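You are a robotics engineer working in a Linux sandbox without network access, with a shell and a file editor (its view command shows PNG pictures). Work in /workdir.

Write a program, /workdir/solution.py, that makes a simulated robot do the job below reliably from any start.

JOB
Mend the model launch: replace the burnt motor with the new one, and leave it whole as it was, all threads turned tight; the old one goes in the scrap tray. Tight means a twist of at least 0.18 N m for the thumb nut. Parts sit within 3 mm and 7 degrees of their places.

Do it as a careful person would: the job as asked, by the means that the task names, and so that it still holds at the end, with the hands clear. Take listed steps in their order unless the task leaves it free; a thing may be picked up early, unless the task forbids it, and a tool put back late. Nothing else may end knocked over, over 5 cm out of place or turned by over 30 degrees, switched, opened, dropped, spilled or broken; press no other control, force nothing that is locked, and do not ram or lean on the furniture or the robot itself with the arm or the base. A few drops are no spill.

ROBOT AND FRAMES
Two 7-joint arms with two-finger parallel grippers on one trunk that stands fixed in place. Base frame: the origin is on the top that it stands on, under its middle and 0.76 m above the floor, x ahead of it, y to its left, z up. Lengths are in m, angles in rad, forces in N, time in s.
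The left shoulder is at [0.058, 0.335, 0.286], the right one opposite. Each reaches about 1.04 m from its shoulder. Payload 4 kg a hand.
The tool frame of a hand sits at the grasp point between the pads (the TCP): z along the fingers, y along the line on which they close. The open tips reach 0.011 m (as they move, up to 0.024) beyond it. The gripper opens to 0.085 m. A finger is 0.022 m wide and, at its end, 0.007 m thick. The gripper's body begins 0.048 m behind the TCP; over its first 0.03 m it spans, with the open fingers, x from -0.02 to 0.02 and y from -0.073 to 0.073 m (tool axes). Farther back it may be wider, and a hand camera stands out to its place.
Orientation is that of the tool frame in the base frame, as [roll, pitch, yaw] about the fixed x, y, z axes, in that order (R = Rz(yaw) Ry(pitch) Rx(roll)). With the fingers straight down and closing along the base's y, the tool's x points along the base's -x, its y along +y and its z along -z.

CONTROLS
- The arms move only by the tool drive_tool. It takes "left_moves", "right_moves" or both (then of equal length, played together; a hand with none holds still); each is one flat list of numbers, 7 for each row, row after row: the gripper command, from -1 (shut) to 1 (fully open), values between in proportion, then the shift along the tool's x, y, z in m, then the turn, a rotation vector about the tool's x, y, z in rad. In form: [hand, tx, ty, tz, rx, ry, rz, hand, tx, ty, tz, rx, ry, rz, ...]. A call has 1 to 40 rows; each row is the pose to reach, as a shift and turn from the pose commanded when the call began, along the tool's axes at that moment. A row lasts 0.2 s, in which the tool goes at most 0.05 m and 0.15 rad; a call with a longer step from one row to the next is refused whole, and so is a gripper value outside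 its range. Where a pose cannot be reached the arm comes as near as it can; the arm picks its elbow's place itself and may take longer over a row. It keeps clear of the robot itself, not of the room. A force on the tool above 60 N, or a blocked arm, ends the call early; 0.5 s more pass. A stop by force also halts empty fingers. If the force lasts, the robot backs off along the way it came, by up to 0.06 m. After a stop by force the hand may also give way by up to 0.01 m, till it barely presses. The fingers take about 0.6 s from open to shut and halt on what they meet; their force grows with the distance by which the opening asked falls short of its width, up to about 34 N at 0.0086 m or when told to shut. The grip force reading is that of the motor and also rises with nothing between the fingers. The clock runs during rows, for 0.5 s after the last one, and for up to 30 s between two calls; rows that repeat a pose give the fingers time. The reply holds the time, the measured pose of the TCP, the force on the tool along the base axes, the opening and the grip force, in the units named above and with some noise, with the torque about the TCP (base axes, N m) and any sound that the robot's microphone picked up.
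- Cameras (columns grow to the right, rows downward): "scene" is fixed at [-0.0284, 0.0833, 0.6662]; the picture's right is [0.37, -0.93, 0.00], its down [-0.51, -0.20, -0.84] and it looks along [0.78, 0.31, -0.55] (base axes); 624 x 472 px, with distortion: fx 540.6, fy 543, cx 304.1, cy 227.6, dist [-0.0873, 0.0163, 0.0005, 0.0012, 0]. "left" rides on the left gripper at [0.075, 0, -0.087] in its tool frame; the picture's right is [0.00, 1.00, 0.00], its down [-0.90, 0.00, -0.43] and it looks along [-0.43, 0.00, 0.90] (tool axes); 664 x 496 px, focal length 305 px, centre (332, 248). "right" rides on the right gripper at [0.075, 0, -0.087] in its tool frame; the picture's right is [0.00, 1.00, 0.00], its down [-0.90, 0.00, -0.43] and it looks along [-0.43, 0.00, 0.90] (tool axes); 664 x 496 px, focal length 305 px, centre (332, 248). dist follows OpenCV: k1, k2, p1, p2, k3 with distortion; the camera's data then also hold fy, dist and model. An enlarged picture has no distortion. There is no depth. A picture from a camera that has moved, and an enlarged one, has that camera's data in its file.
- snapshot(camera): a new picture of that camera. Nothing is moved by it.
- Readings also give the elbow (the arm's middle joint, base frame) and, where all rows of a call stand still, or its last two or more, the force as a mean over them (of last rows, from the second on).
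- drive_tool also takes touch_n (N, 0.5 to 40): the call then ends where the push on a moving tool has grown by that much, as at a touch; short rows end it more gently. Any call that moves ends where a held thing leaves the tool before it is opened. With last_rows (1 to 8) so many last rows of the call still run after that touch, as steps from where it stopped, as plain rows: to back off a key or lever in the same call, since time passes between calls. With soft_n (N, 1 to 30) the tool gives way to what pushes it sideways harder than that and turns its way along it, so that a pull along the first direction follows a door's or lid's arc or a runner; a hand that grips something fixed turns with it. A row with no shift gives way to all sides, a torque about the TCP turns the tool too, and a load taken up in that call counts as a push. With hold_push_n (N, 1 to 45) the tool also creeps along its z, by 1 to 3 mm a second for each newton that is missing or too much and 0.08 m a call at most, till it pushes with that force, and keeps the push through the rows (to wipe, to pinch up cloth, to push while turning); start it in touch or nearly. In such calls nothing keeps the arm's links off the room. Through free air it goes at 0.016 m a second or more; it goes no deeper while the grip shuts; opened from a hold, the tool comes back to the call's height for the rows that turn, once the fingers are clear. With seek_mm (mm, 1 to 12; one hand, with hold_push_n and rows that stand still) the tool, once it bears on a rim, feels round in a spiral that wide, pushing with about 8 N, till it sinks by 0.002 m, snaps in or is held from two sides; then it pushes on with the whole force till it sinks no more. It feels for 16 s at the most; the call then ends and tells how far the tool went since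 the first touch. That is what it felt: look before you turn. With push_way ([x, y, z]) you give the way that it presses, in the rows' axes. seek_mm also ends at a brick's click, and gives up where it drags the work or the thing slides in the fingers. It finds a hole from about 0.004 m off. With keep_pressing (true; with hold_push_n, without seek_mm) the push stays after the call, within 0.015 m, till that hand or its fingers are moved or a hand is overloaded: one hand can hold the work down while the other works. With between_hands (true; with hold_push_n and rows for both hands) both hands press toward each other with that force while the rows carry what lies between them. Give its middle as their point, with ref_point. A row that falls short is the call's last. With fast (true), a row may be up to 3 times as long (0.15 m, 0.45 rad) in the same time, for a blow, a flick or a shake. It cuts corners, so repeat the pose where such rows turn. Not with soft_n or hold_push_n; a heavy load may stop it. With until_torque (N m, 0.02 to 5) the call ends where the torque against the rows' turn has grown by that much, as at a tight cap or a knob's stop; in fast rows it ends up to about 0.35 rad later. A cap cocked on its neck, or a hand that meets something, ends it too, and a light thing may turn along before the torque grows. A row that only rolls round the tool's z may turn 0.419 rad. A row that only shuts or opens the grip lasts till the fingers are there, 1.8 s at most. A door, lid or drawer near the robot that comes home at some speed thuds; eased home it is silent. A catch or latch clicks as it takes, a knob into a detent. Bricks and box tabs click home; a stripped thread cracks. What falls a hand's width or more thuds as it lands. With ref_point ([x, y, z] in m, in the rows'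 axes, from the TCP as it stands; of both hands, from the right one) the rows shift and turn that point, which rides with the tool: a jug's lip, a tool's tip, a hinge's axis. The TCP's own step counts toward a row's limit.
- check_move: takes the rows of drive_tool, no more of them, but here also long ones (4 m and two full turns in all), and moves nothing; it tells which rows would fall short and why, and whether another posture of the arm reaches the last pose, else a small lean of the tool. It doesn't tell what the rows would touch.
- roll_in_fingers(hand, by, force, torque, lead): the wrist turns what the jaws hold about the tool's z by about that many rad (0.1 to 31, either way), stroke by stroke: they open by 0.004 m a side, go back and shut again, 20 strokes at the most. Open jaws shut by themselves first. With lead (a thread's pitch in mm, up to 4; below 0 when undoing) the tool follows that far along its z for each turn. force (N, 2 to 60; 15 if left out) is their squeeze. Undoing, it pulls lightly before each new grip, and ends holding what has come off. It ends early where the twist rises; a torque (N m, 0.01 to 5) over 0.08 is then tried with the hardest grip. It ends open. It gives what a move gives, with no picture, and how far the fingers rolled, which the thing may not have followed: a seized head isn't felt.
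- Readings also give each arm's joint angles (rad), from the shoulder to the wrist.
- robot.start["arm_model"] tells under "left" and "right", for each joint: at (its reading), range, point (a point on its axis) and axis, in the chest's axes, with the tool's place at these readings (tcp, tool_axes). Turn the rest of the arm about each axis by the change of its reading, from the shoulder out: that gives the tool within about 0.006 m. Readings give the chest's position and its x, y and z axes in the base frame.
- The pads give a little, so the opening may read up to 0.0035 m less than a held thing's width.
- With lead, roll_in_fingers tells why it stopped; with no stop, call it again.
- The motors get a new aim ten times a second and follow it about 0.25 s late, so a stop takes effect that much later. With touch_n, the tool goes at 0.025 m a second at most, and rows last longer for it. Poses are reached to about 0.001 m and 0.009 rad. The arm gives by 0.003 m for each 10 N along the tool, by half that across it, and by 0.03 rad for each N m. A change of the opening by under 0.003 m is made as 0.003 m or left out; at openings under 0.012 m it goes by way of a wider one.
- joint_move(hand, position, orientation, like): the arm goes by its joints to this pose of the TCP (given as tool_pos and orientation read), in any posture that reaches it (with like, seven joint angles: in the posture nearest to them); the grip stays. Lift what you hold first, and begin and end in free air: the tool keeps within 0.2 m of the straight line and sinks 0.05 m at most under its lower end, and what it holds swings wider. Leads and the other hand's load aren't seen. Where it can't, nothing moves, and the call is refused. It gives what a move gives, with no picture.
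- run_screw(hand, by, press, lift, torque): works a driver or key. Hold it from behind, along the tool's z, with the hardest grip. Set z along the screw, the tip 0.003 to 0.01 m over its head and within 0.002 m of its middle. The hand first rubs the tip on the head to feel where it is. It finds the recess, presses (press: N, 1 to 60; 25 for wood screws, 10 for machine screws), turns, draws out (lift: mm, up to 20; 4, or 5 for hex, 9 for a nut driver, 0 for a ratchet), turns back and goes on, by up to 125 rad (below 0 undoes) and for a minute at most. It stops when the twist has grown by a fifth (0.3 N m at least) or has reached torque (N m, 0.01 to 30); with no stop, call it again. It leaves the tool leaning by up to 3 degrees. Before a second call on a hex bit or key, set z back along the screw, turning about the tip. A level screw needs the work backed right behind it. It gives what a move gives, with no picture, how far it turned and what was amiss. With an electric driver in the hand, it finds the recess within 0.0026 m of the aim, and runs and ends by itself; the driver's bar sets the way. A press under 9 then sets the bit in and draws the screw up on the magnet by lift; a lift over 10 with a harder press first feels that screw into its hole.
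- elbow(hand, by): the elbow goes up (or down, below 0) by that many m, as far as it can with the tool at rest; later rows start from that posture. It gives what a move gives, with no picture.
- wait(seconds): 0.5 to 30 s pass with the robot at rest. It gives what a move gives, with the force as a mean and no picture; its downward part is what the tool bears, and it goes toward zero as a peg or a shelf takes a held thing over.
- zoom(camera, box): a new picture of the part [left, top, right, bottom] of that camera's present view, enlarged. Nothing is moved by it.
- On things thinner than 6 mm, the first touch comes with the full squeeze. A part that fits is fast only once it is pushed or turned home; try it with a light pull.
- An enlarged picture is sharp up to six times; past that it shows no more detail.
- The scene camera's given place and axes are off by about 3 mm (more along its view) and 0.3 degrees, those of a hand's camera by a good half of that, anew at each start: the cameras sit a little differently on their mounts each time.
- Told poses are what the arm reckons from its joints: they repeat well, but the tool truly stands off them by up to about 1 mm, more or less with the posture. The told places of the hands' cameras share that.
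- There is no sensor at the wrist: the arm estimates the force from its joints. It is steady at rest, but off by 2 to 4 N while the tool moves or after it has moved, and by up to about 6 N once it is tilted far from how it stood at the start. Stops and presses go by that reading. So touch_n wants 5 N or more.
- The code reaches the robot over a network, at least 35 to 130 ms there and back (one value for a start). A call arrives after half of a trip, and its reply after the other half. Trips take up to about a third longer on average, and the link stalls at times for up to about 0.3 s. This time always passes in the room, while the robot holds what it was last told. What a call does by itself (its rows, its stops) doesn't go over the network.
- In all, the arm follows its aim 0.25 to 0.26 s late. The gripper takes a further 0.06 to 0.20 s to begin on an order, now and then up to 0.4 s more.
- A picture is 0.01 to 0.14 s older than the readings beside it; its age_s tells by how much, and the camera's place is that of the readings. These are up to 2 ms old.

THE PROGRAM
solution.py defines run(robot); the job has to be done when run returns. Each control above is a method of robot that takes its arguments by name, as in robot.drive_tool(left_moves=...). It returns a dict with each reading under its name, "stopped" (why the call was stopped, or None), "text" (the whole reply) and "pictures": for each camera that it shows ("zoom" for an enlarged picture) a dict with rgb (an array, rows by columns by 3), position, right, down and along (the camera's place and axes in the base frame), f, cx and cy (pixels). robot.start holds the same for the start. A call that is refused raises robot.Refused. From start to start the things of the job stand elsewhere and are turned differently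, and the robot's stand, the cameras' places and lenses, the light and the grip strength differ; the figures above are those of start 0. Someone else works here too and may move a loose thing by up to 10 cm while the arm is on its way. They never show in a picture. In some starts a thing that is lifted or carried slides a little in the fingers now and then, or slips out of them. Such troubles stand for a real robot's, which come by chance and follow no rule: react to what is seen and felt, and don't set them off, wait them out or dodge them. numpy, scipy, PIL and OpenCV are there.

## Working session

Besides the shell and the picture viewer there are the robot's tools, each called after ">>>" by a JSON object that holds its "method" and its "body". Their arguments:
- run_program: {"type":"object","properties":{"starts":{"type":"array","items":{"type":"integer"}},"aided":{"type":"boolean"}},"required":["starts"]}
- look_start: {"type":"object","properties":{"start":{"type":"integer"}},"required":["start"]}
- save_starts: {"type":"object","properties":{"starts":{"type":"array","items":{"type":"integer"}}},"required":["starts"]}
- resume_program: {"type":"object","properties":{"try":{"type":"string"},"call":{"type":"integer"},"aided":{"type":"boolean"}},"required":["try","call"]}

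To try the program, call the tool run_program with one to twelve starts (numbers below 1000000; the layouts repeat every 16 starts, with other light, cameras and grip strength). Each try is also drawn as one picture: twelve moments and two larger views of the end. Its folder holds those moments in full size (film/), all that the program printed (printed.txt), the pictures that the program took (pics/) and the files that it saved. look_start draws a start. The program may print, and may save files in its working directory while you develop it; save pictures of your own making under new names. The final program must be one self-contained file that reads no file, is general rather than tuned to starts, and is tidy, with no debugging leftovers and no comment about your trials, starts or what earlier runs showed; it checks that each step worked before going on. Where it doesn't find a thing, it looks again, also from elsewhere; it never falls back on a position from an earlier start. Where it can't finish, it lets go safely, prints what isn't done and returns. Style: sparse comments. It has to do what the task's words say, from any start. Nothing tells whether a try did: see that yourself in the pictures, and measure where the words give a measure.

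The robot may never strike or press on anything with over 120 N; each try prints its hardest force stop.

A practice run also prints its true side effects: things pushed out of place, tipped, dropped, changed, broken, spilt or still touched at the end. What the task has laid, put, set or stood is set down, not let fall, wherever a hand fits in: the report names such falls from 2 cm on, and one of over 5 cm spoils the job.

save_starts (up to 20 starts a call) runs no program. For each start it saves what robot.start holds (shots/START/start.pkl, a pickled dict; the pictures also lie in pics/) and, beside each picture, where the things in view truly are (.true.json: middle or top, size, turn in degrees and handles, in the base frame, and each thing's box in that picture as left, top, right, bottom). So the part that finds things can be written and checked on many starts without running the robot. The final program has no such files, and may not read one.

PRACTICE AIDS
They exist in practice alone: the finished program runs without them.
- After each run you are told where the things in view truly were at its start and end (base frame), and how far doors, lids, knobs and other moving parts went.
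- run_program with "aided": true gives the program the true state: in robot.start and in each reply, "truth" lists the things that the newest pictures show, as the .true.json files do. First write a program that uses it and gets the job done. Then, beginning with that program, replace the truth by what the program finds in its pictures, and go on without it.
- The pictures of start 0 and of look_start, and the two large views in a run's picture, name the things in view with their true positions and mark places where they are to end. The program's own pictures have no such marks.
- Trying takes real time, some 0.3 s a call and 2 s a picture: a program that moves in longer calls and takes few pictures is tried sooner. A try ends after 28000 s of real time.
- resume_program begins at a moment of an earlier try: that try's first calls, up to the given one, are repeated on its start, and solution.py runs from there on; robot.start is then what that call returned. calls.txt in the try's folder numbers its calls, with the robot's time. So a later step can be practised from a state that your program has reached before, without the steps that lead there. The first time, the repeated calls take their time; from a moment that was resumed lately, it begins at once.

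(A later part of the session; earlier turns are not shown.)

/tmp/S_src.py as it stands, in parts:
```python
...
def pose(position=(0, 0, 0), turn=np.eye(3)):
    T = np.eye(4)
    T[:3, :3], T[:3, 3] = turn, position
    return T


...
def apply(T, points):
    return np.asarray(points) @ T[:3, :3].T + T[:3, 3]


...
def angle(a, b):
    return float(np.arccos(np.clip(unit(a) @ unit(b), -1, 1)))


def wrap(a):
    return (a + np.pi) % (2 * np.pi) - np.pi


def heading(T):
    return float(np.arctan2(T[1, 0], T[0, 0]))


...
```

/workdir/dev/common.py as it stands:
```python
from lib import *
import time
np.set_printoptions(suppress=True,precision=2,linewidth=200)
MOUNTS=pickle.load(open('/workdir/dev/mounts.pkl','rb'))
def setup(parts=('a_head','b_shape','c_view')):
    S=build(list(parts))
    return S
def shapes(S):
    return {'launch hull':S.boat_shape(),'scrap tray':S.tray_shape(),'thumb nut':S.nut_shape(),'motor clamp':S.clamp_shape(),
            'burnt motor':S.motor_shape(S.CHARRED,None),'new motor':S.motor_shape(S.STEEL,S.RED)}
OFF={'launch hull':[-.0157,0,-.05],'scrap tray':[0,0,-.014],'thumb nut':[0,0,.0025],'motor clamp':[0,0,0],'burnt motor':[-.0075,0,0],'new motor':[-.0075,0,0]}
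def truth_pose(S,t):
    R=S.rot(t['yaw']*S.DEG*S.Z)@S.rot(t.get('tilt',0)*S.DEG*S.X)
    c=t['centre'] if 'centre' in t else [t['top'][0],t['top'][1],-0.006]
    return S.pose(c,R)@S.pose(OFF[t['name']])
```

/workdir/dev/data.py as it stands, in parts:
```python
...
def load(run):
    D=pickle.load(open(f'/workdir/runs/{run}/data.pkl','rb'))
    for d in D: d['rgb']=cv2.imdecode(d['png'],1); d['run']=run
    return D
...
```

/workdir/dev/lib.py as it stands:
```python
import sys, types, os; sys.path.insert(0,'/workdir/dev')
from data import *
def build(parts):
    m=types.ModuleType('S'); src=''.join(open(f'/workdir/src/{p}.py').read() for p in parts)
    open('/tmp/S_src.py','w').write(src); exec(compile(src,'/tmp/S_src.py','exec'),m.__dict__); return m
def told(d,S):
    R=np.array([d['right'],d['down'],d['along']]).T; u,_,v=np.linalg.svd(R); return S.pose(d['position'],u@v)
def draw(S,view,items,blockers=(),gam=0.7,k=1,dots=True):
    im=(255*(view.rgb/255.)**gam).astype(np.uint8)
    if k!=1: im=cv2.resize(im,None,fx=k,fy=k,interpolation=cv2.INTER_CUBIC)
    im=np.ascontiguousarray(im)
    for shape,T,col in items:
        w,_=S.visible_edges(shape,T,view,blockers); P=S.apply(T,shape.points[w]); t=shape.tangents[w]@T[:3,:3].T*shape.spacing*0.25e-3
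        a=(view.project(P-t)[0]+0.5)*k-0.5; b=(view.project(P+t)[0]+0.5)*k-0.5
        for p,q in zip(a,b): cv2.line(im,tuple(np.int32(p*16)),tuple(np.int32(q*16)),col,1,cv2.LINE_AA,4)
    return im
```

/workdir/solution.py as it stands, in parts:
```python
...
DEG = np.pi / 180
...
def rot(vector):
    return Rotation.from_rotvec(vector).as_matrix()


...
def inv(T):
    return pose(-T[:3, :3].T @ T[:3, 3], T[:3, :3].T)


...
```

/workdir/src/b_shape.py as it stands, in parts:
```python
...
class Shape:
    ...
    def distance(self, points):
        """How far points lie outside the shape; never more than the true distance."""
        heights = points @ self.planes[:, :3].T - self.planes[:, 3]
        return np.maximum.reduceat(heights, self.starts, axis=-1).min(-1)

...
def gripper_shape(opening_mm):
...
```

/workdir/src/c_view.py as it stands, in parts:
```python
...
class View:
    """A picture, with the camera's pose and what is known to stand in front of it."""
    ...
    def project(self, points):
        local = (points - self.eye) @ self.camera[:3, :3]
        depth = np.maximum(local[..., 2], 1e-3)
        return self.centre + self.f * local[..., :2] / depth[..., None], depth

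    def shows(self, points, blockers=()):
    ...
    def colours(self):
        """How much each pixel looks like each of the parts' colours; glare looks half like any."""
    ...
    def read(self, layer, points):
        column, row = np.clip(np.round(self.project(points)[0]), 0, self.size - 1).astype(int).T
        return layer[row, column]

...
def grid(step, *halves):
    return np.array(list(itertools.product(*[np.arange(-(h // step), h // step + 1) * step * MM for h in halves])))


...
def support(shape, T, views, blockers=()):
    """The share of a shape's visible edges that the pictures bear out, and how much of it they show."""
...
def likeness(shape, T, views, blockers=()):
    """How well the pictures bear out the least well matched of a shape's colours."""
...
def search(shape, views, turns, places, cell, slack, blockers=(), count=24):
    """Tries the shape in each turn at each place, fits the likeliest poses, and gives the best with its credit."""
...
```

```bash
cd /workdir/dev && cat > t_drop.py <<'E'
from common import *
S=setup(); M=shapes(S); DEG=S.DEG; X,Y,Z=np.eye(3); rot=S.rot
def turns(yaw,pitches,rolls): return [rot(a*DEG*Z)@rot(b*DEG*Y)@rot(c*DEG*X) for a in range(0,360,yaw) for b in pitches for c in rolls]
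TURNS={'thumb nut':[np.eye(3),rot(np.pi*X)]+turns(20,(25,45,67,90,113,135,155),(0,)),
 'motor clamp':[R for R in turns(10,(-24,-12,0,12,24),range(0,180,30)) if S.heading(R)>=-1e-6 and S.heading(R)<3.1],
 'burnt motor':turns(15,(-20,0,20),range(0,180,45))+turns(45,(-90,),(0,))}
TURNS['new motor']=TURNS['burnt motor']; MARK={'thumb nut':2,'motor clamp':1,'burnt motor':4,'new motor':0}
print({k:len(v) for k,v in TURNS.items()})
def places(n,vs,centre,rad,bl,table):
    pl=np.r_[centre[:2],table+0.053]+S.grid(4,rad,rad,48)
    gap=pl[:,2]-table
    for sh,U in bl:
        loc=S.apply(S.inv(U),pl); near=(loc>sh.hull.min(0)-.025).all(1)&(loc<sh.hull.max(0)+.025).all(1)
        gap[near]=np.minimum(gap[near],sh.distance(loc[near].astype(np.float32)))
    pl=pl[(gap>0.003)&(gap<0.022)]
    tot=np.zeros(len(pl)); cnt=np.zeros(len(pl))
    for v in vs:
        px=v.f/v.project(np.r_[centre[:2],table+0.03])[1]*1e-3
        layer=cv2.GaussianBlur(v.colours[MARK[n]],(0,0),3*px)
        if n=='new motor': layer=cv2.dilate(layer,np.ones((int(36*px),)*2))*cv2.GaussianBlur(v.colours[3],(0,0),3*px)
        ok=v.shows(pl); tot+=ok*v.read(layer,pl); cnt+=ok
    sc=tot/np.maximum(cnt,2); return pl[np.argsort(-sc)[:1500]]
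rng=np.random.default_rng(0); ims=[]; lab=[]; RES={}
for s in [int(a) for a in sys.argv[1:]] or range(100,112):
    D=load(f'014_start{s}'); m=MOUNTS[s]; d=D[0]
    P={n:truth_pose(S,t) for n,t in d['truth'].items() if n in M}
    v=S.View(d,d['tool']@m); B=P['launch hull']; pts=S.apply(B,S.grid(5,120,130,0)); pts=pts[v.shows(pts,[(M['launch hull'],B)])]; c=v.read(v.rgb,pts)+1.; white=np.median(c/c[:,1:2],0)
    for n in TURNS:
        ds=[d for d in D if d['tag'].startswith(('drop '+n,'parked '+n)) and not d['tag'].endswith('over')]
        if not ds: continue
        vs=[S.View(d,d['tool']@m,[(S.gripper_shape(85),d['tool'])],white) for d in ds]; tr=ds[-1]['truth']; t0=time.time()
        for k,t in tr.items():
            if k in M and t.get('tilt',0) in (0,180): P[k]=truth_pose(S,t)
        bl=[(M[k],P[k]) for k in P if k!=n]; t=tr[n]
        pl=places(n,vs,np.array(t['centre'])+rng.uniform(-.04,.04,3),110,bl,-0.02); t1=time.time()
        c,T=S.search(M[n],vs,TURNS[n],pl,3,(10,10,10,20,20,20),bl); P[n]=T; RES[s,n]=T
        e=((T@S.inv(S.pose(OFF[n])))[:3,3]-t['centre'])*1e3; tilt=np.degrees(S.angle(T[:3,2],Z))
        te=abs(tilt-t['tilt']) if n=='thumb nut' else min(abs(tilt-t['tilt']),abs(180-tilt-t['tilt']))
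        ye=0 if n=='thumb nut' else np.degrees(S.wrap(S.heading(T)-t['yaw']*DEG))
        bad=np.abs(e).max()>2.5 or te>5 or abs(ye)>5
        print(s,n,f"c {c:.2f} sup {S.support(M[n],T,vs,bl)[0]:.2f} lik {S.likeness(M[n],T,vs,bl):.2f} e {e} tilt {t['tilt']} {te:.0f} yaw {ye:.0f} {t1-t0:.1f}+{time.time()-t1:.1f}s",'BAD'*int(bad),flush=True)
pickle.dump(RES,open('/tmp/res%s.pkl'%sys.argv[1:2],'wb'))
E
export OMP_NUM_THREADS=1 OPENBLAS_NUM_THREADS=1; (python3 t_drop.py 100 101 102 103 104 105 > /tmp/o1.txt 2>&1 &  python3 t_drop.py 106 107 108 109 110 111 > /tmp/o2.txt 2>&1; wait); cat /tmp/o1.txt /tmp/o2.txt
```

```text
{'thumb nut': 128, 'motor clamp': 540, 'burnt motor': 296, 'new motor': 296}
100 thumb nut c 0.89 sup 0.89 lik 0.43 e [ 0.65 -0.13  0.78] tilt 46 0 yaw 0 0.5+1.9s 
100 motor clamp c 0.89 sup 0.89 lik 0.83 e [ 0.91 -0.78  0.29] tilt 0 0 yaw 0 0.3+4.7s 
100 burnt motor c 0.71 sup 0.71 lik 0.79 e [ 1.05 -1.36  1.41] tilt 0 1 yaw 0 0.5+5.2s 
100 new motor c 0.82 sup 0.82 lik 0.76 e [-0.02 -0.17  0.27] tilt 132 1 yaw 0 1.1+7.3s 
101 thumb nut c 0.84 sup 0.84 lik 0.86 e [-0.03  0.37 -0.34] tilt 180 1 yaw 0 0.4+1.7s 
101 motor clamp c 0.87 sup 0.87 lik 0.52 e [ 0.85 -0.26  0.65] tilt 90 4 yaw 0 0.3+3.6s 
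101 burnt motor c 0.72 sup 0.72 lik 0.95 e [-0.48  0.75  0.82] tilt 8 1 yaw 0 1.1+4.6s 
101 new motor c 0.82 sup 0.82 lik 0.73 e [0.19 0.06 0.75] tilt 87 0 yaw 0 0.7+6.5s 
102 thumb nut c 0.79 sup 0.79 lik 0.60 e [-0.5  -1.9  -0.91] tilt 156 1 yaw 0 0.9+3.0s 
102 motor clamp c 0.86 sup 0.86 lik 0.84 e [-0.65 -2.   -0.83] tilt 117 1 yaw 0 1.0+5.1s 
102 burnt motor c 0.19 sup 0.19 lik 0.55 e [ 7.53 -1.35 -7.86] tilt 51 37 yaw 123 0.9+5.9s BAD
102 new motor c 0.75 sup 0.75 lik 0.84 e [-0.36 -1.48 -2.28] tilt 0 2 yaw -0 0.4+5.1s 
103 thumb nut c 0.88 sup 0.88 lik 0.91 e [-0.02  0.16  0.19] tilt 0 0 yaw 0 0.3+2.1s 
103 motor clamp c 0.95 sup 0.95 lik 0.66 e [ 0.18  0.64 -0.18] tilt 0 1 yaw 0 0.2+4.3s 
103 burnt motor c 0.77 sup 0.77 lik 0.66 e [-0.5   0.32  0.24] tilt 0 1 yaw -0 0.3+5.3s 
104 thumb nut c 0.74 sup 0.74 lik 0.72 e [ 0.4  -0.38  0.42] tilt 152 0 yaw 0 0.8+2.8s 
104 motor clamp c 0.92 sup 0.92 lik 0.93 e [ 0.32 -0.7   0.02] tilt 28 0 yaw 0 1.0+6.1s 
104 burnt motor c 0.82 sup 0.82 lik 0.93 e [-0.64  0.06 -0.41] tilt 0 1 yaw 0 0.4+4.8s 
104 new motor c 0.79 sup 0.79 lik 0.67 e [-0.01 -0.14  0.08] tilt 143 1 yaw 0 0.6+6.4s 
105 thumb nut c 0.88 sup 0.88 lik 0.67 e [ 0.36 -0.48  0.01] tilt 0 1 yaw 0 0.2+1.8s 
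105 motor clamp c 0.97 sup 0.97 lik 0.78 e [-0.32 -0.81 -0.98] tilt 0 0 yaw -0 0.2+3.2s 
105 burnt motor c 0.73 sup 0.73 lik 0.66 e [-0.77  0.3   0.18] tilt 0 1 yaw 0 0.2+3.2s 
{'thumb nut': 128, 'motor clamp': 540, 'burnt motor': 296, 'new motor': 296}
106 thumb nut c 0.84 sup 0.84 lik 0.85 e [ 1.7  -0.19  1.59] tilt 180 0 yaw 0 0.4+2.2s 
106 motor clamp c 0.79 sup 0.79 lik 0.72 e [ 1.04 -0.6   1.34] tilt 90 1 yaw -0 0.9+5.3s 
106 burnt motor c 0.74 sup 0.74 lik 0.97 e [0.61 0.   1.02] tilt 180 0 yaw -0 1.0+5.5s 
106 new motor c 0.78 sup 0.78 lik 0.82 e [0.8  0.17 1.05] tilt 83 0 yaw -0 0.7+6.1s 
107 thumb nut c 0.78 sup 0.78 lik 0.84 e [ 0.57 -1.02 -0.4 ] tilt 105 0 yaw 0 0.6+2.1s 
107 motor clamp c 0.90 sup 0.90 lik 0.77 e [ 0.09 -1.42 -0.86] tilt 0 0 yaw 0 0.4+4.1s 
107 burnt motor c 0.75 sup 0.75 lik 0.92 e [ 0.06 -1.74 -0.44] tilt 59 0 yaw -0 0.4+5.0s 
108 thumb nut c 0.90 sup 0.90 lik 0.83 e [ 0.21 -0.04  0.28] tilt 0 1 yaw 0 0.4+2.2s 
108 motor clamp c 0.94 sup 0.94 lik 0.86 e [-0.12 -0.72  0.24] tilt 0 0 yaw -0 0.8+5.4s 
108 burnt motor c 0.80 sup 0.80 lik 0.93 e [-1.48 -0.16 -1.61] tilt 0 1 yaw -0 0.4+5.5s 
109 thumb nut c 0.42 sup 0.42 lik 0.73 e [ 1.01  2.48 -8.81] tilt 90 81 yaw 0 0.7+2.2s BAD
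109 motor clamp c 0.96 sup 0.96 lik 0.62 e [-0.32 -0.45 -0.75] tilt 0 0 yaw -0 0.5+4.0s 
109 burnt motor c 0.60 sup 0.60 lik 0.96 e [-0.48 -0.62 -1.11] tilt 65 0 yaw -0 1.1+5.4s 
109 new motor c 0.32 sup 0.35 lik 0.39 e [ -0.97 -70.58   0.74] tilt 65 23 yaw -79 0.5+4.3s BAD
110 thumb nut c 0.94 sup 0.94 lik 0.88 e [ 0.36  0.42 -0.73] tilt 0 0 yaw 0 0.4+2.1s 
110 motor clamp c 0.96 sup 0.96 lik 0.85 e [-0.35  0.36 -0.02] tilt 0 1 yaw 0 0.5+4.3s 
110 burnt motor c 0.83 sup 0.83 lik 0.76 e [-0.2  -0.16 -0.4 ] tilt 0 1 yaw -0 0.5+5.1s 
110 new motor c 0.73 sup 0.73 lik 0.70 e [-0.71 -0.07 -0.54] tilt 98 1 yaw -0 0.8+7.5s 
111 thumb nut c 0.86 sup 0.86 lik 0.76 e [-0.52 -0.83 -0.07] tilt 146 1 yaw 0 0.8+2.8s 
111 motor clamp c 0.92 sup 0.92 lik 0.93 e [ 0.29 -0.92  0.3 ] tilt 36 0 yaw 0 0.9+5.5s 
111 burnt motor c 0.84 sup 0.84 lik 0.93 e [-0.95 -0.81 -0.98] tilt 0 0 yaw 0 0.4+5.1s 
111 new motor c 0.78 sup 0.78 lik 0.68 e [-0.09 -0.84 -0.01] tilt 12 0 yaw -0 1.1+5.8s 
```

```bash
cd /workdir
python3 - <<'E'
import pickle, json, glob, numpy as np
np.set_printoptions(suppress=True,precision=3,linewidth=200)
s=pickle.load(open('shots/0/start.pkl','rb'))
for j in s['arm_model']['left']['joints'] if 'joints' in s['arm_model']['left'] else s['arm_model']['left']: print(j)
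for n in range(16):
    tr={}
    for f in glob.glob(f'shots/{n}/**/*.true.json',recursive=True):
        d=json.load(open(f)); d=d if isinstance(d,list) else d.get('things',d)
        for t in d: tr[t['name']]=t
    st=pickle.load(open(f'shots/{n}/start.pkl','rb'))
    b,l=tr['launch hull'],tr.get('launch leaflet')
    a=np.radians(l['yaw']); nrm=np.array([-np.sin(a),np.cos(a)]); foot=np.array(l['centre'][:2])@nrm-l['size'][1]/2
    ab=np.radians(b['yaw']); Rb=np.array([[np.cos(ab),-np.sin(ab)],[np.sin(ab),np.cos(ab)]])
    pts=np.array([[-.19,0],[-.1,.05],[0,.06],[.1,.058],[.19,.05]])@Rb.T+b['centre'][:2]
    print(n,b['centre'][:2],b['yaw'],'leaf',l['centre'][:2],l['yaw'],'foot-boat',round(foot-(pts@nrm).max(),3),'foot-centre',round(foot-np.array(b['centre'][:2])@nrm,3),st['left_tool_pos'],st['right_tool_pos'])
E
grep -h pull runs/014_start10[0-3]/log.txt | cut -c1-90
```

```text
at
range
point
axis
slides
tcp
tool_axes
0 [0.736, 0.475] -17.0 leaf [0.757, 0.703] 0.0 foot-boat 0.054 foot-centre 0.131 [0.4418, 0.6096, 0.2918] [0.3757, 0.0175, 0.2869]
pull 7 0.0 [-1.5 -4.2 -2.5] ('thumb nut', [np.float64(0.724), np.float64(0.483), np.float6
pull 8 0.0 [-2.3 -4.5 -5.6] ('thumb nut', [np.float64(0.724), np.float64(0.483), np.float6
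pull 9 0.0003999999999999976 [-0.5 -3.7 -1.3] ('thumb nut', [np.float64(0.723), np.float64
pull 10 0.003699999999999995 [-0.8  0.8 -1.2] ('thumb nut', [np.float64(0.724), np.float64
pull 7 0.0 [-2.2  0.5 -1.8] ('thumb nut', [np.float64(0.715), np.float64(0.475), np.float6
pull 8 0.0 [-1.3  2.2 -0.1] ('thumb nut', [np.float64(0.715), np.float64(0.475), np.float6
pull 9 0.0014999999999999875 [-4.1  0.6  0.9] ('thumb nut', [np.float64(0.716), np.float64
pull 10 0.0031000000000000055 [ 0.3 -1.7  0.5] ('thumb nut', [np.float64(0.716), np.float6
pull 7 0.0 [-4.6 -1.1 -2.9] ('thumb nut', [np.float64(0.683), np.float64(0.454), np.float6
pull 8 0.00010000000000000286 [ 5.2 -1.9 -3.5] ('thumb nut', [np.float64(0.683), np.float6
pull 9 0.0021000000000000046 [ 2.5 -0.7 -3. ] ('thumb nut', [np.float64(0.683), np.float64
pull 7 0.0 [-0.5  0.  -5.9] ('thumb nut', [np.float64(0.72), np.float64(0.495), np.float64
pull 8 0.0 [-1.4  2.7 -2.5] ('thumb nut', [np.float64(0.72), np.float64(0.495), np.float64
pull 9 0.002799999999999997 [-0.2  0.7 -0.1] ('thumb nut', [np.float64(0.72), np.float64(0Traceback (most recent call last):
  File "<stdin>", line 12, in <module>
TypeError: 'NoneType' object is not subscriptable
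```

```bash
cd /workdir && python3 - <<'E'
import pickle, json, glob, numpy as np
np.set_printoptions(suppress=True,precision=3,linewidth=200)
s=pickle.load(open('shots/0/start.pkl','rb'))
print(s['arm_model']['left']['range'])
for n in range(16):
    tr={}
    for f in glob.glob(f'shots/{n}/**/*.true.json',recursive=True):
        d=json.load(open(f)); d=d if isinstance(d,list) else d.get('things',d)
        for t in d: tr[t['name']]=t
    st=pickle.load(open(f'shots/{n}/start.pkl','rb'))
    b,l=tr['launch hull'],tr.get('launch leaflet')
    if not l: print(n,'-',st['left_tool_pos'],st['right_tool_pos']); continue
    a=np.radians(l['yaw']); nrm=np.array([-np.sin(a),np.cos(a)]); foot=np.array(l['centre'][:2])@nrm-l['size'][1]/2
    ab=np.radians(b['yaw']); Rb=np.array([[np.cos(ab),-np.sin(ab)],[np.sin(ab),np.cos(ab)]])
    pts=np.array([[-.19,0],[-.1,.05],[0,.06],[.1,.058],[.19,.05]])@Rb.T+b['centre'][:2]
    print(n,b['centre'][:2],b['yaw'],'leaf',l['centre'][:2],l['yaw'],'foot-boat',round(foot-(pts@nrm).max(),3),'foot-centre',round(foot-np.array(b['centre'][:2])@nrm,3),st['left_tool_pos'],st['right_tool_pos'])
E
grep -h pull runs/014_start1*/log.txt | sed 's/np.float64//g' | awk '{printf "%s %.4f %s | ", $2,$3,$(NF-2)} $3>0.002{print ""}'
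```

```text
[[-3.05433, 3.05433], [-2.19911, 2.19911], [-3.05433, 3.05433], [0.03491, 2.53073], [-3.05433, 3.05433], [-2.04204, 2.04204], [-3.05433, 3.05433]]
0 [0.736, 0.475] -17.0 leaf [0.757, 0.703] 0.0 foot-boat 0.054 foot-centre 0.131 [0.4418, 0.6096, 0.2918] [0.3757, 0.0175, 0.2869]
1 - [0.4328, 0.4541, 0.3065] [0.3733, 0.0421, 0.3017]
2 [0.751, 0.453] 2.0 leaf [0.744, 0.724] 8.0 foot-boat 0.113 foot-centre 0.173 [0.4156, 0.5405, 0.2708] [0.3762, 0.0072, 0.3557]
3 - [0.416, 0.4595, 0.2926] [0.3745, 0.0319, 0.2982]
4 [0.74, 0.482] -2.0 leaf [0.735, 0.736] -1.0 foot-boat 0.097 foot-centre 0.157 [0.4259, 0.5691, 0.2858] [0.4522, 0.0827, 0.2796]
5 [0.731, 0.474] -4.0 leaf [0.744, 0.757] -1.0 foot-boat 0.127 foot-centre 0.187 [0.4442, 0.5583, 0.259] [0.3715, 0.058, 0.2304]
6 [0.698, 0.459] 15.0 leaf [0.736, 0.706] 3.0 foot-boat 0.06 foot-centre 0.148 [0.4154, 0.4843, 0.2836] [0.3726, 0.0504, 0.2306]
7 [0.736, 0.496] 3.0 leaf [0.754, 0.755] -1.0 foot-boat 0.098 foot-centre 0.163 [0.4596, 0.4972, 0.2863] [0.372, 0.0585, 0.3264]
8 - [0.4387, 0.6111, 0.3014] [0.3726, 0.0532, 0.2512]
9 [0.735, 0.463] -5.0 leaf [0.743, 0.704] 6.0 foot-boat 0.074 foot-centre 0.142 [0.4684, 0.5244, 0.3267] [0.3757, 0.0294, 0.263]
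10 [0.726, 0.519] -21.0 leaf [0.743, 0.76] 1.0 foot-boat 0.06 foot-centre 0.144 [0.439, 0.5897, 0.3114] [0.371, 0.0626, 0.2309]
11 [0.727, 0.497] 6.0 leaf [0.737, 0.751] -2.0 foot-boat 0.082 foot-centre 0.158 [0.4224, 0.6223, 0.297] [0.3732, 0.0415, 0.269]
12 - [0.4075, 0.4387, 0.3146] [0.3741, 0.0383, 0.3157]
13 - [0.3637, 0.5108, 0.355] [0.3711, 0.0627, 0.3319]
14 - [0.405, 0.4785, 0.3196] [0.3732, 0.0512, 0.2309]
15 - [0.3618, 0.5556, 0.3607] [0.3762, 0.0017, 0.2654]
7 0.0000 (0.08)], | 8 0.0000 (0.081)], | 9 0.0004 (0.081)], | 10 0.0037 (0.084)], | 
7 0.0000 (0.08)], | 8 0.0000 (0.08)], | 9 0.0015 (0.083)], | 10 0.0031 (0.084)], | 
7 0.0000 (0.08)], | 8 0.0001 (0.081)], | 9 0.0021 (0.083)], | 
7 0.0000 (0.08)], | 8 0.0000 (0.081)], | 9 0.0028 (0.084)], | 
7 0.0000 (0.08)], | 8 0.0000 (0.081)], | 9 0.0023 (0.083)], | 
7 0.0000 (0.08)], | 8 0.0001 (0.081)], | 9 0.0024 (0.084)], | 
7 0.0001 (0.08)], | 8 0.0001 (0.08)], | 9 0.0013 (0.082)], | 10 0.0030 (0.084)], | 
7 0.0000 (0.08)], | 8 0.0000 (0.081)], | 9 0.0017 (0.084)], | 10 0.0033 (0.087)], | 
7 0.0000 (0.08)], | 8 0.0000 (0.08)], | 9 0.0033 (0.084)], | 
7 0.0000 (0.08)], | 8 0.0000 (0.08)], | 9 0.0009 (0.082)], | 10 0.0016 (0.083)], | 11 0.0038 (0.085)], | 
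7 0.0001 (0.08)], | 8 0.0000 (0.081)], | 9 0.0030 (0.084)], | 
7 0.0000 (0.08)], | 8 0.0000 (0.08)], | 9 0.0015 (0.083)], | 10 0.0035 (0.084)], | 
```

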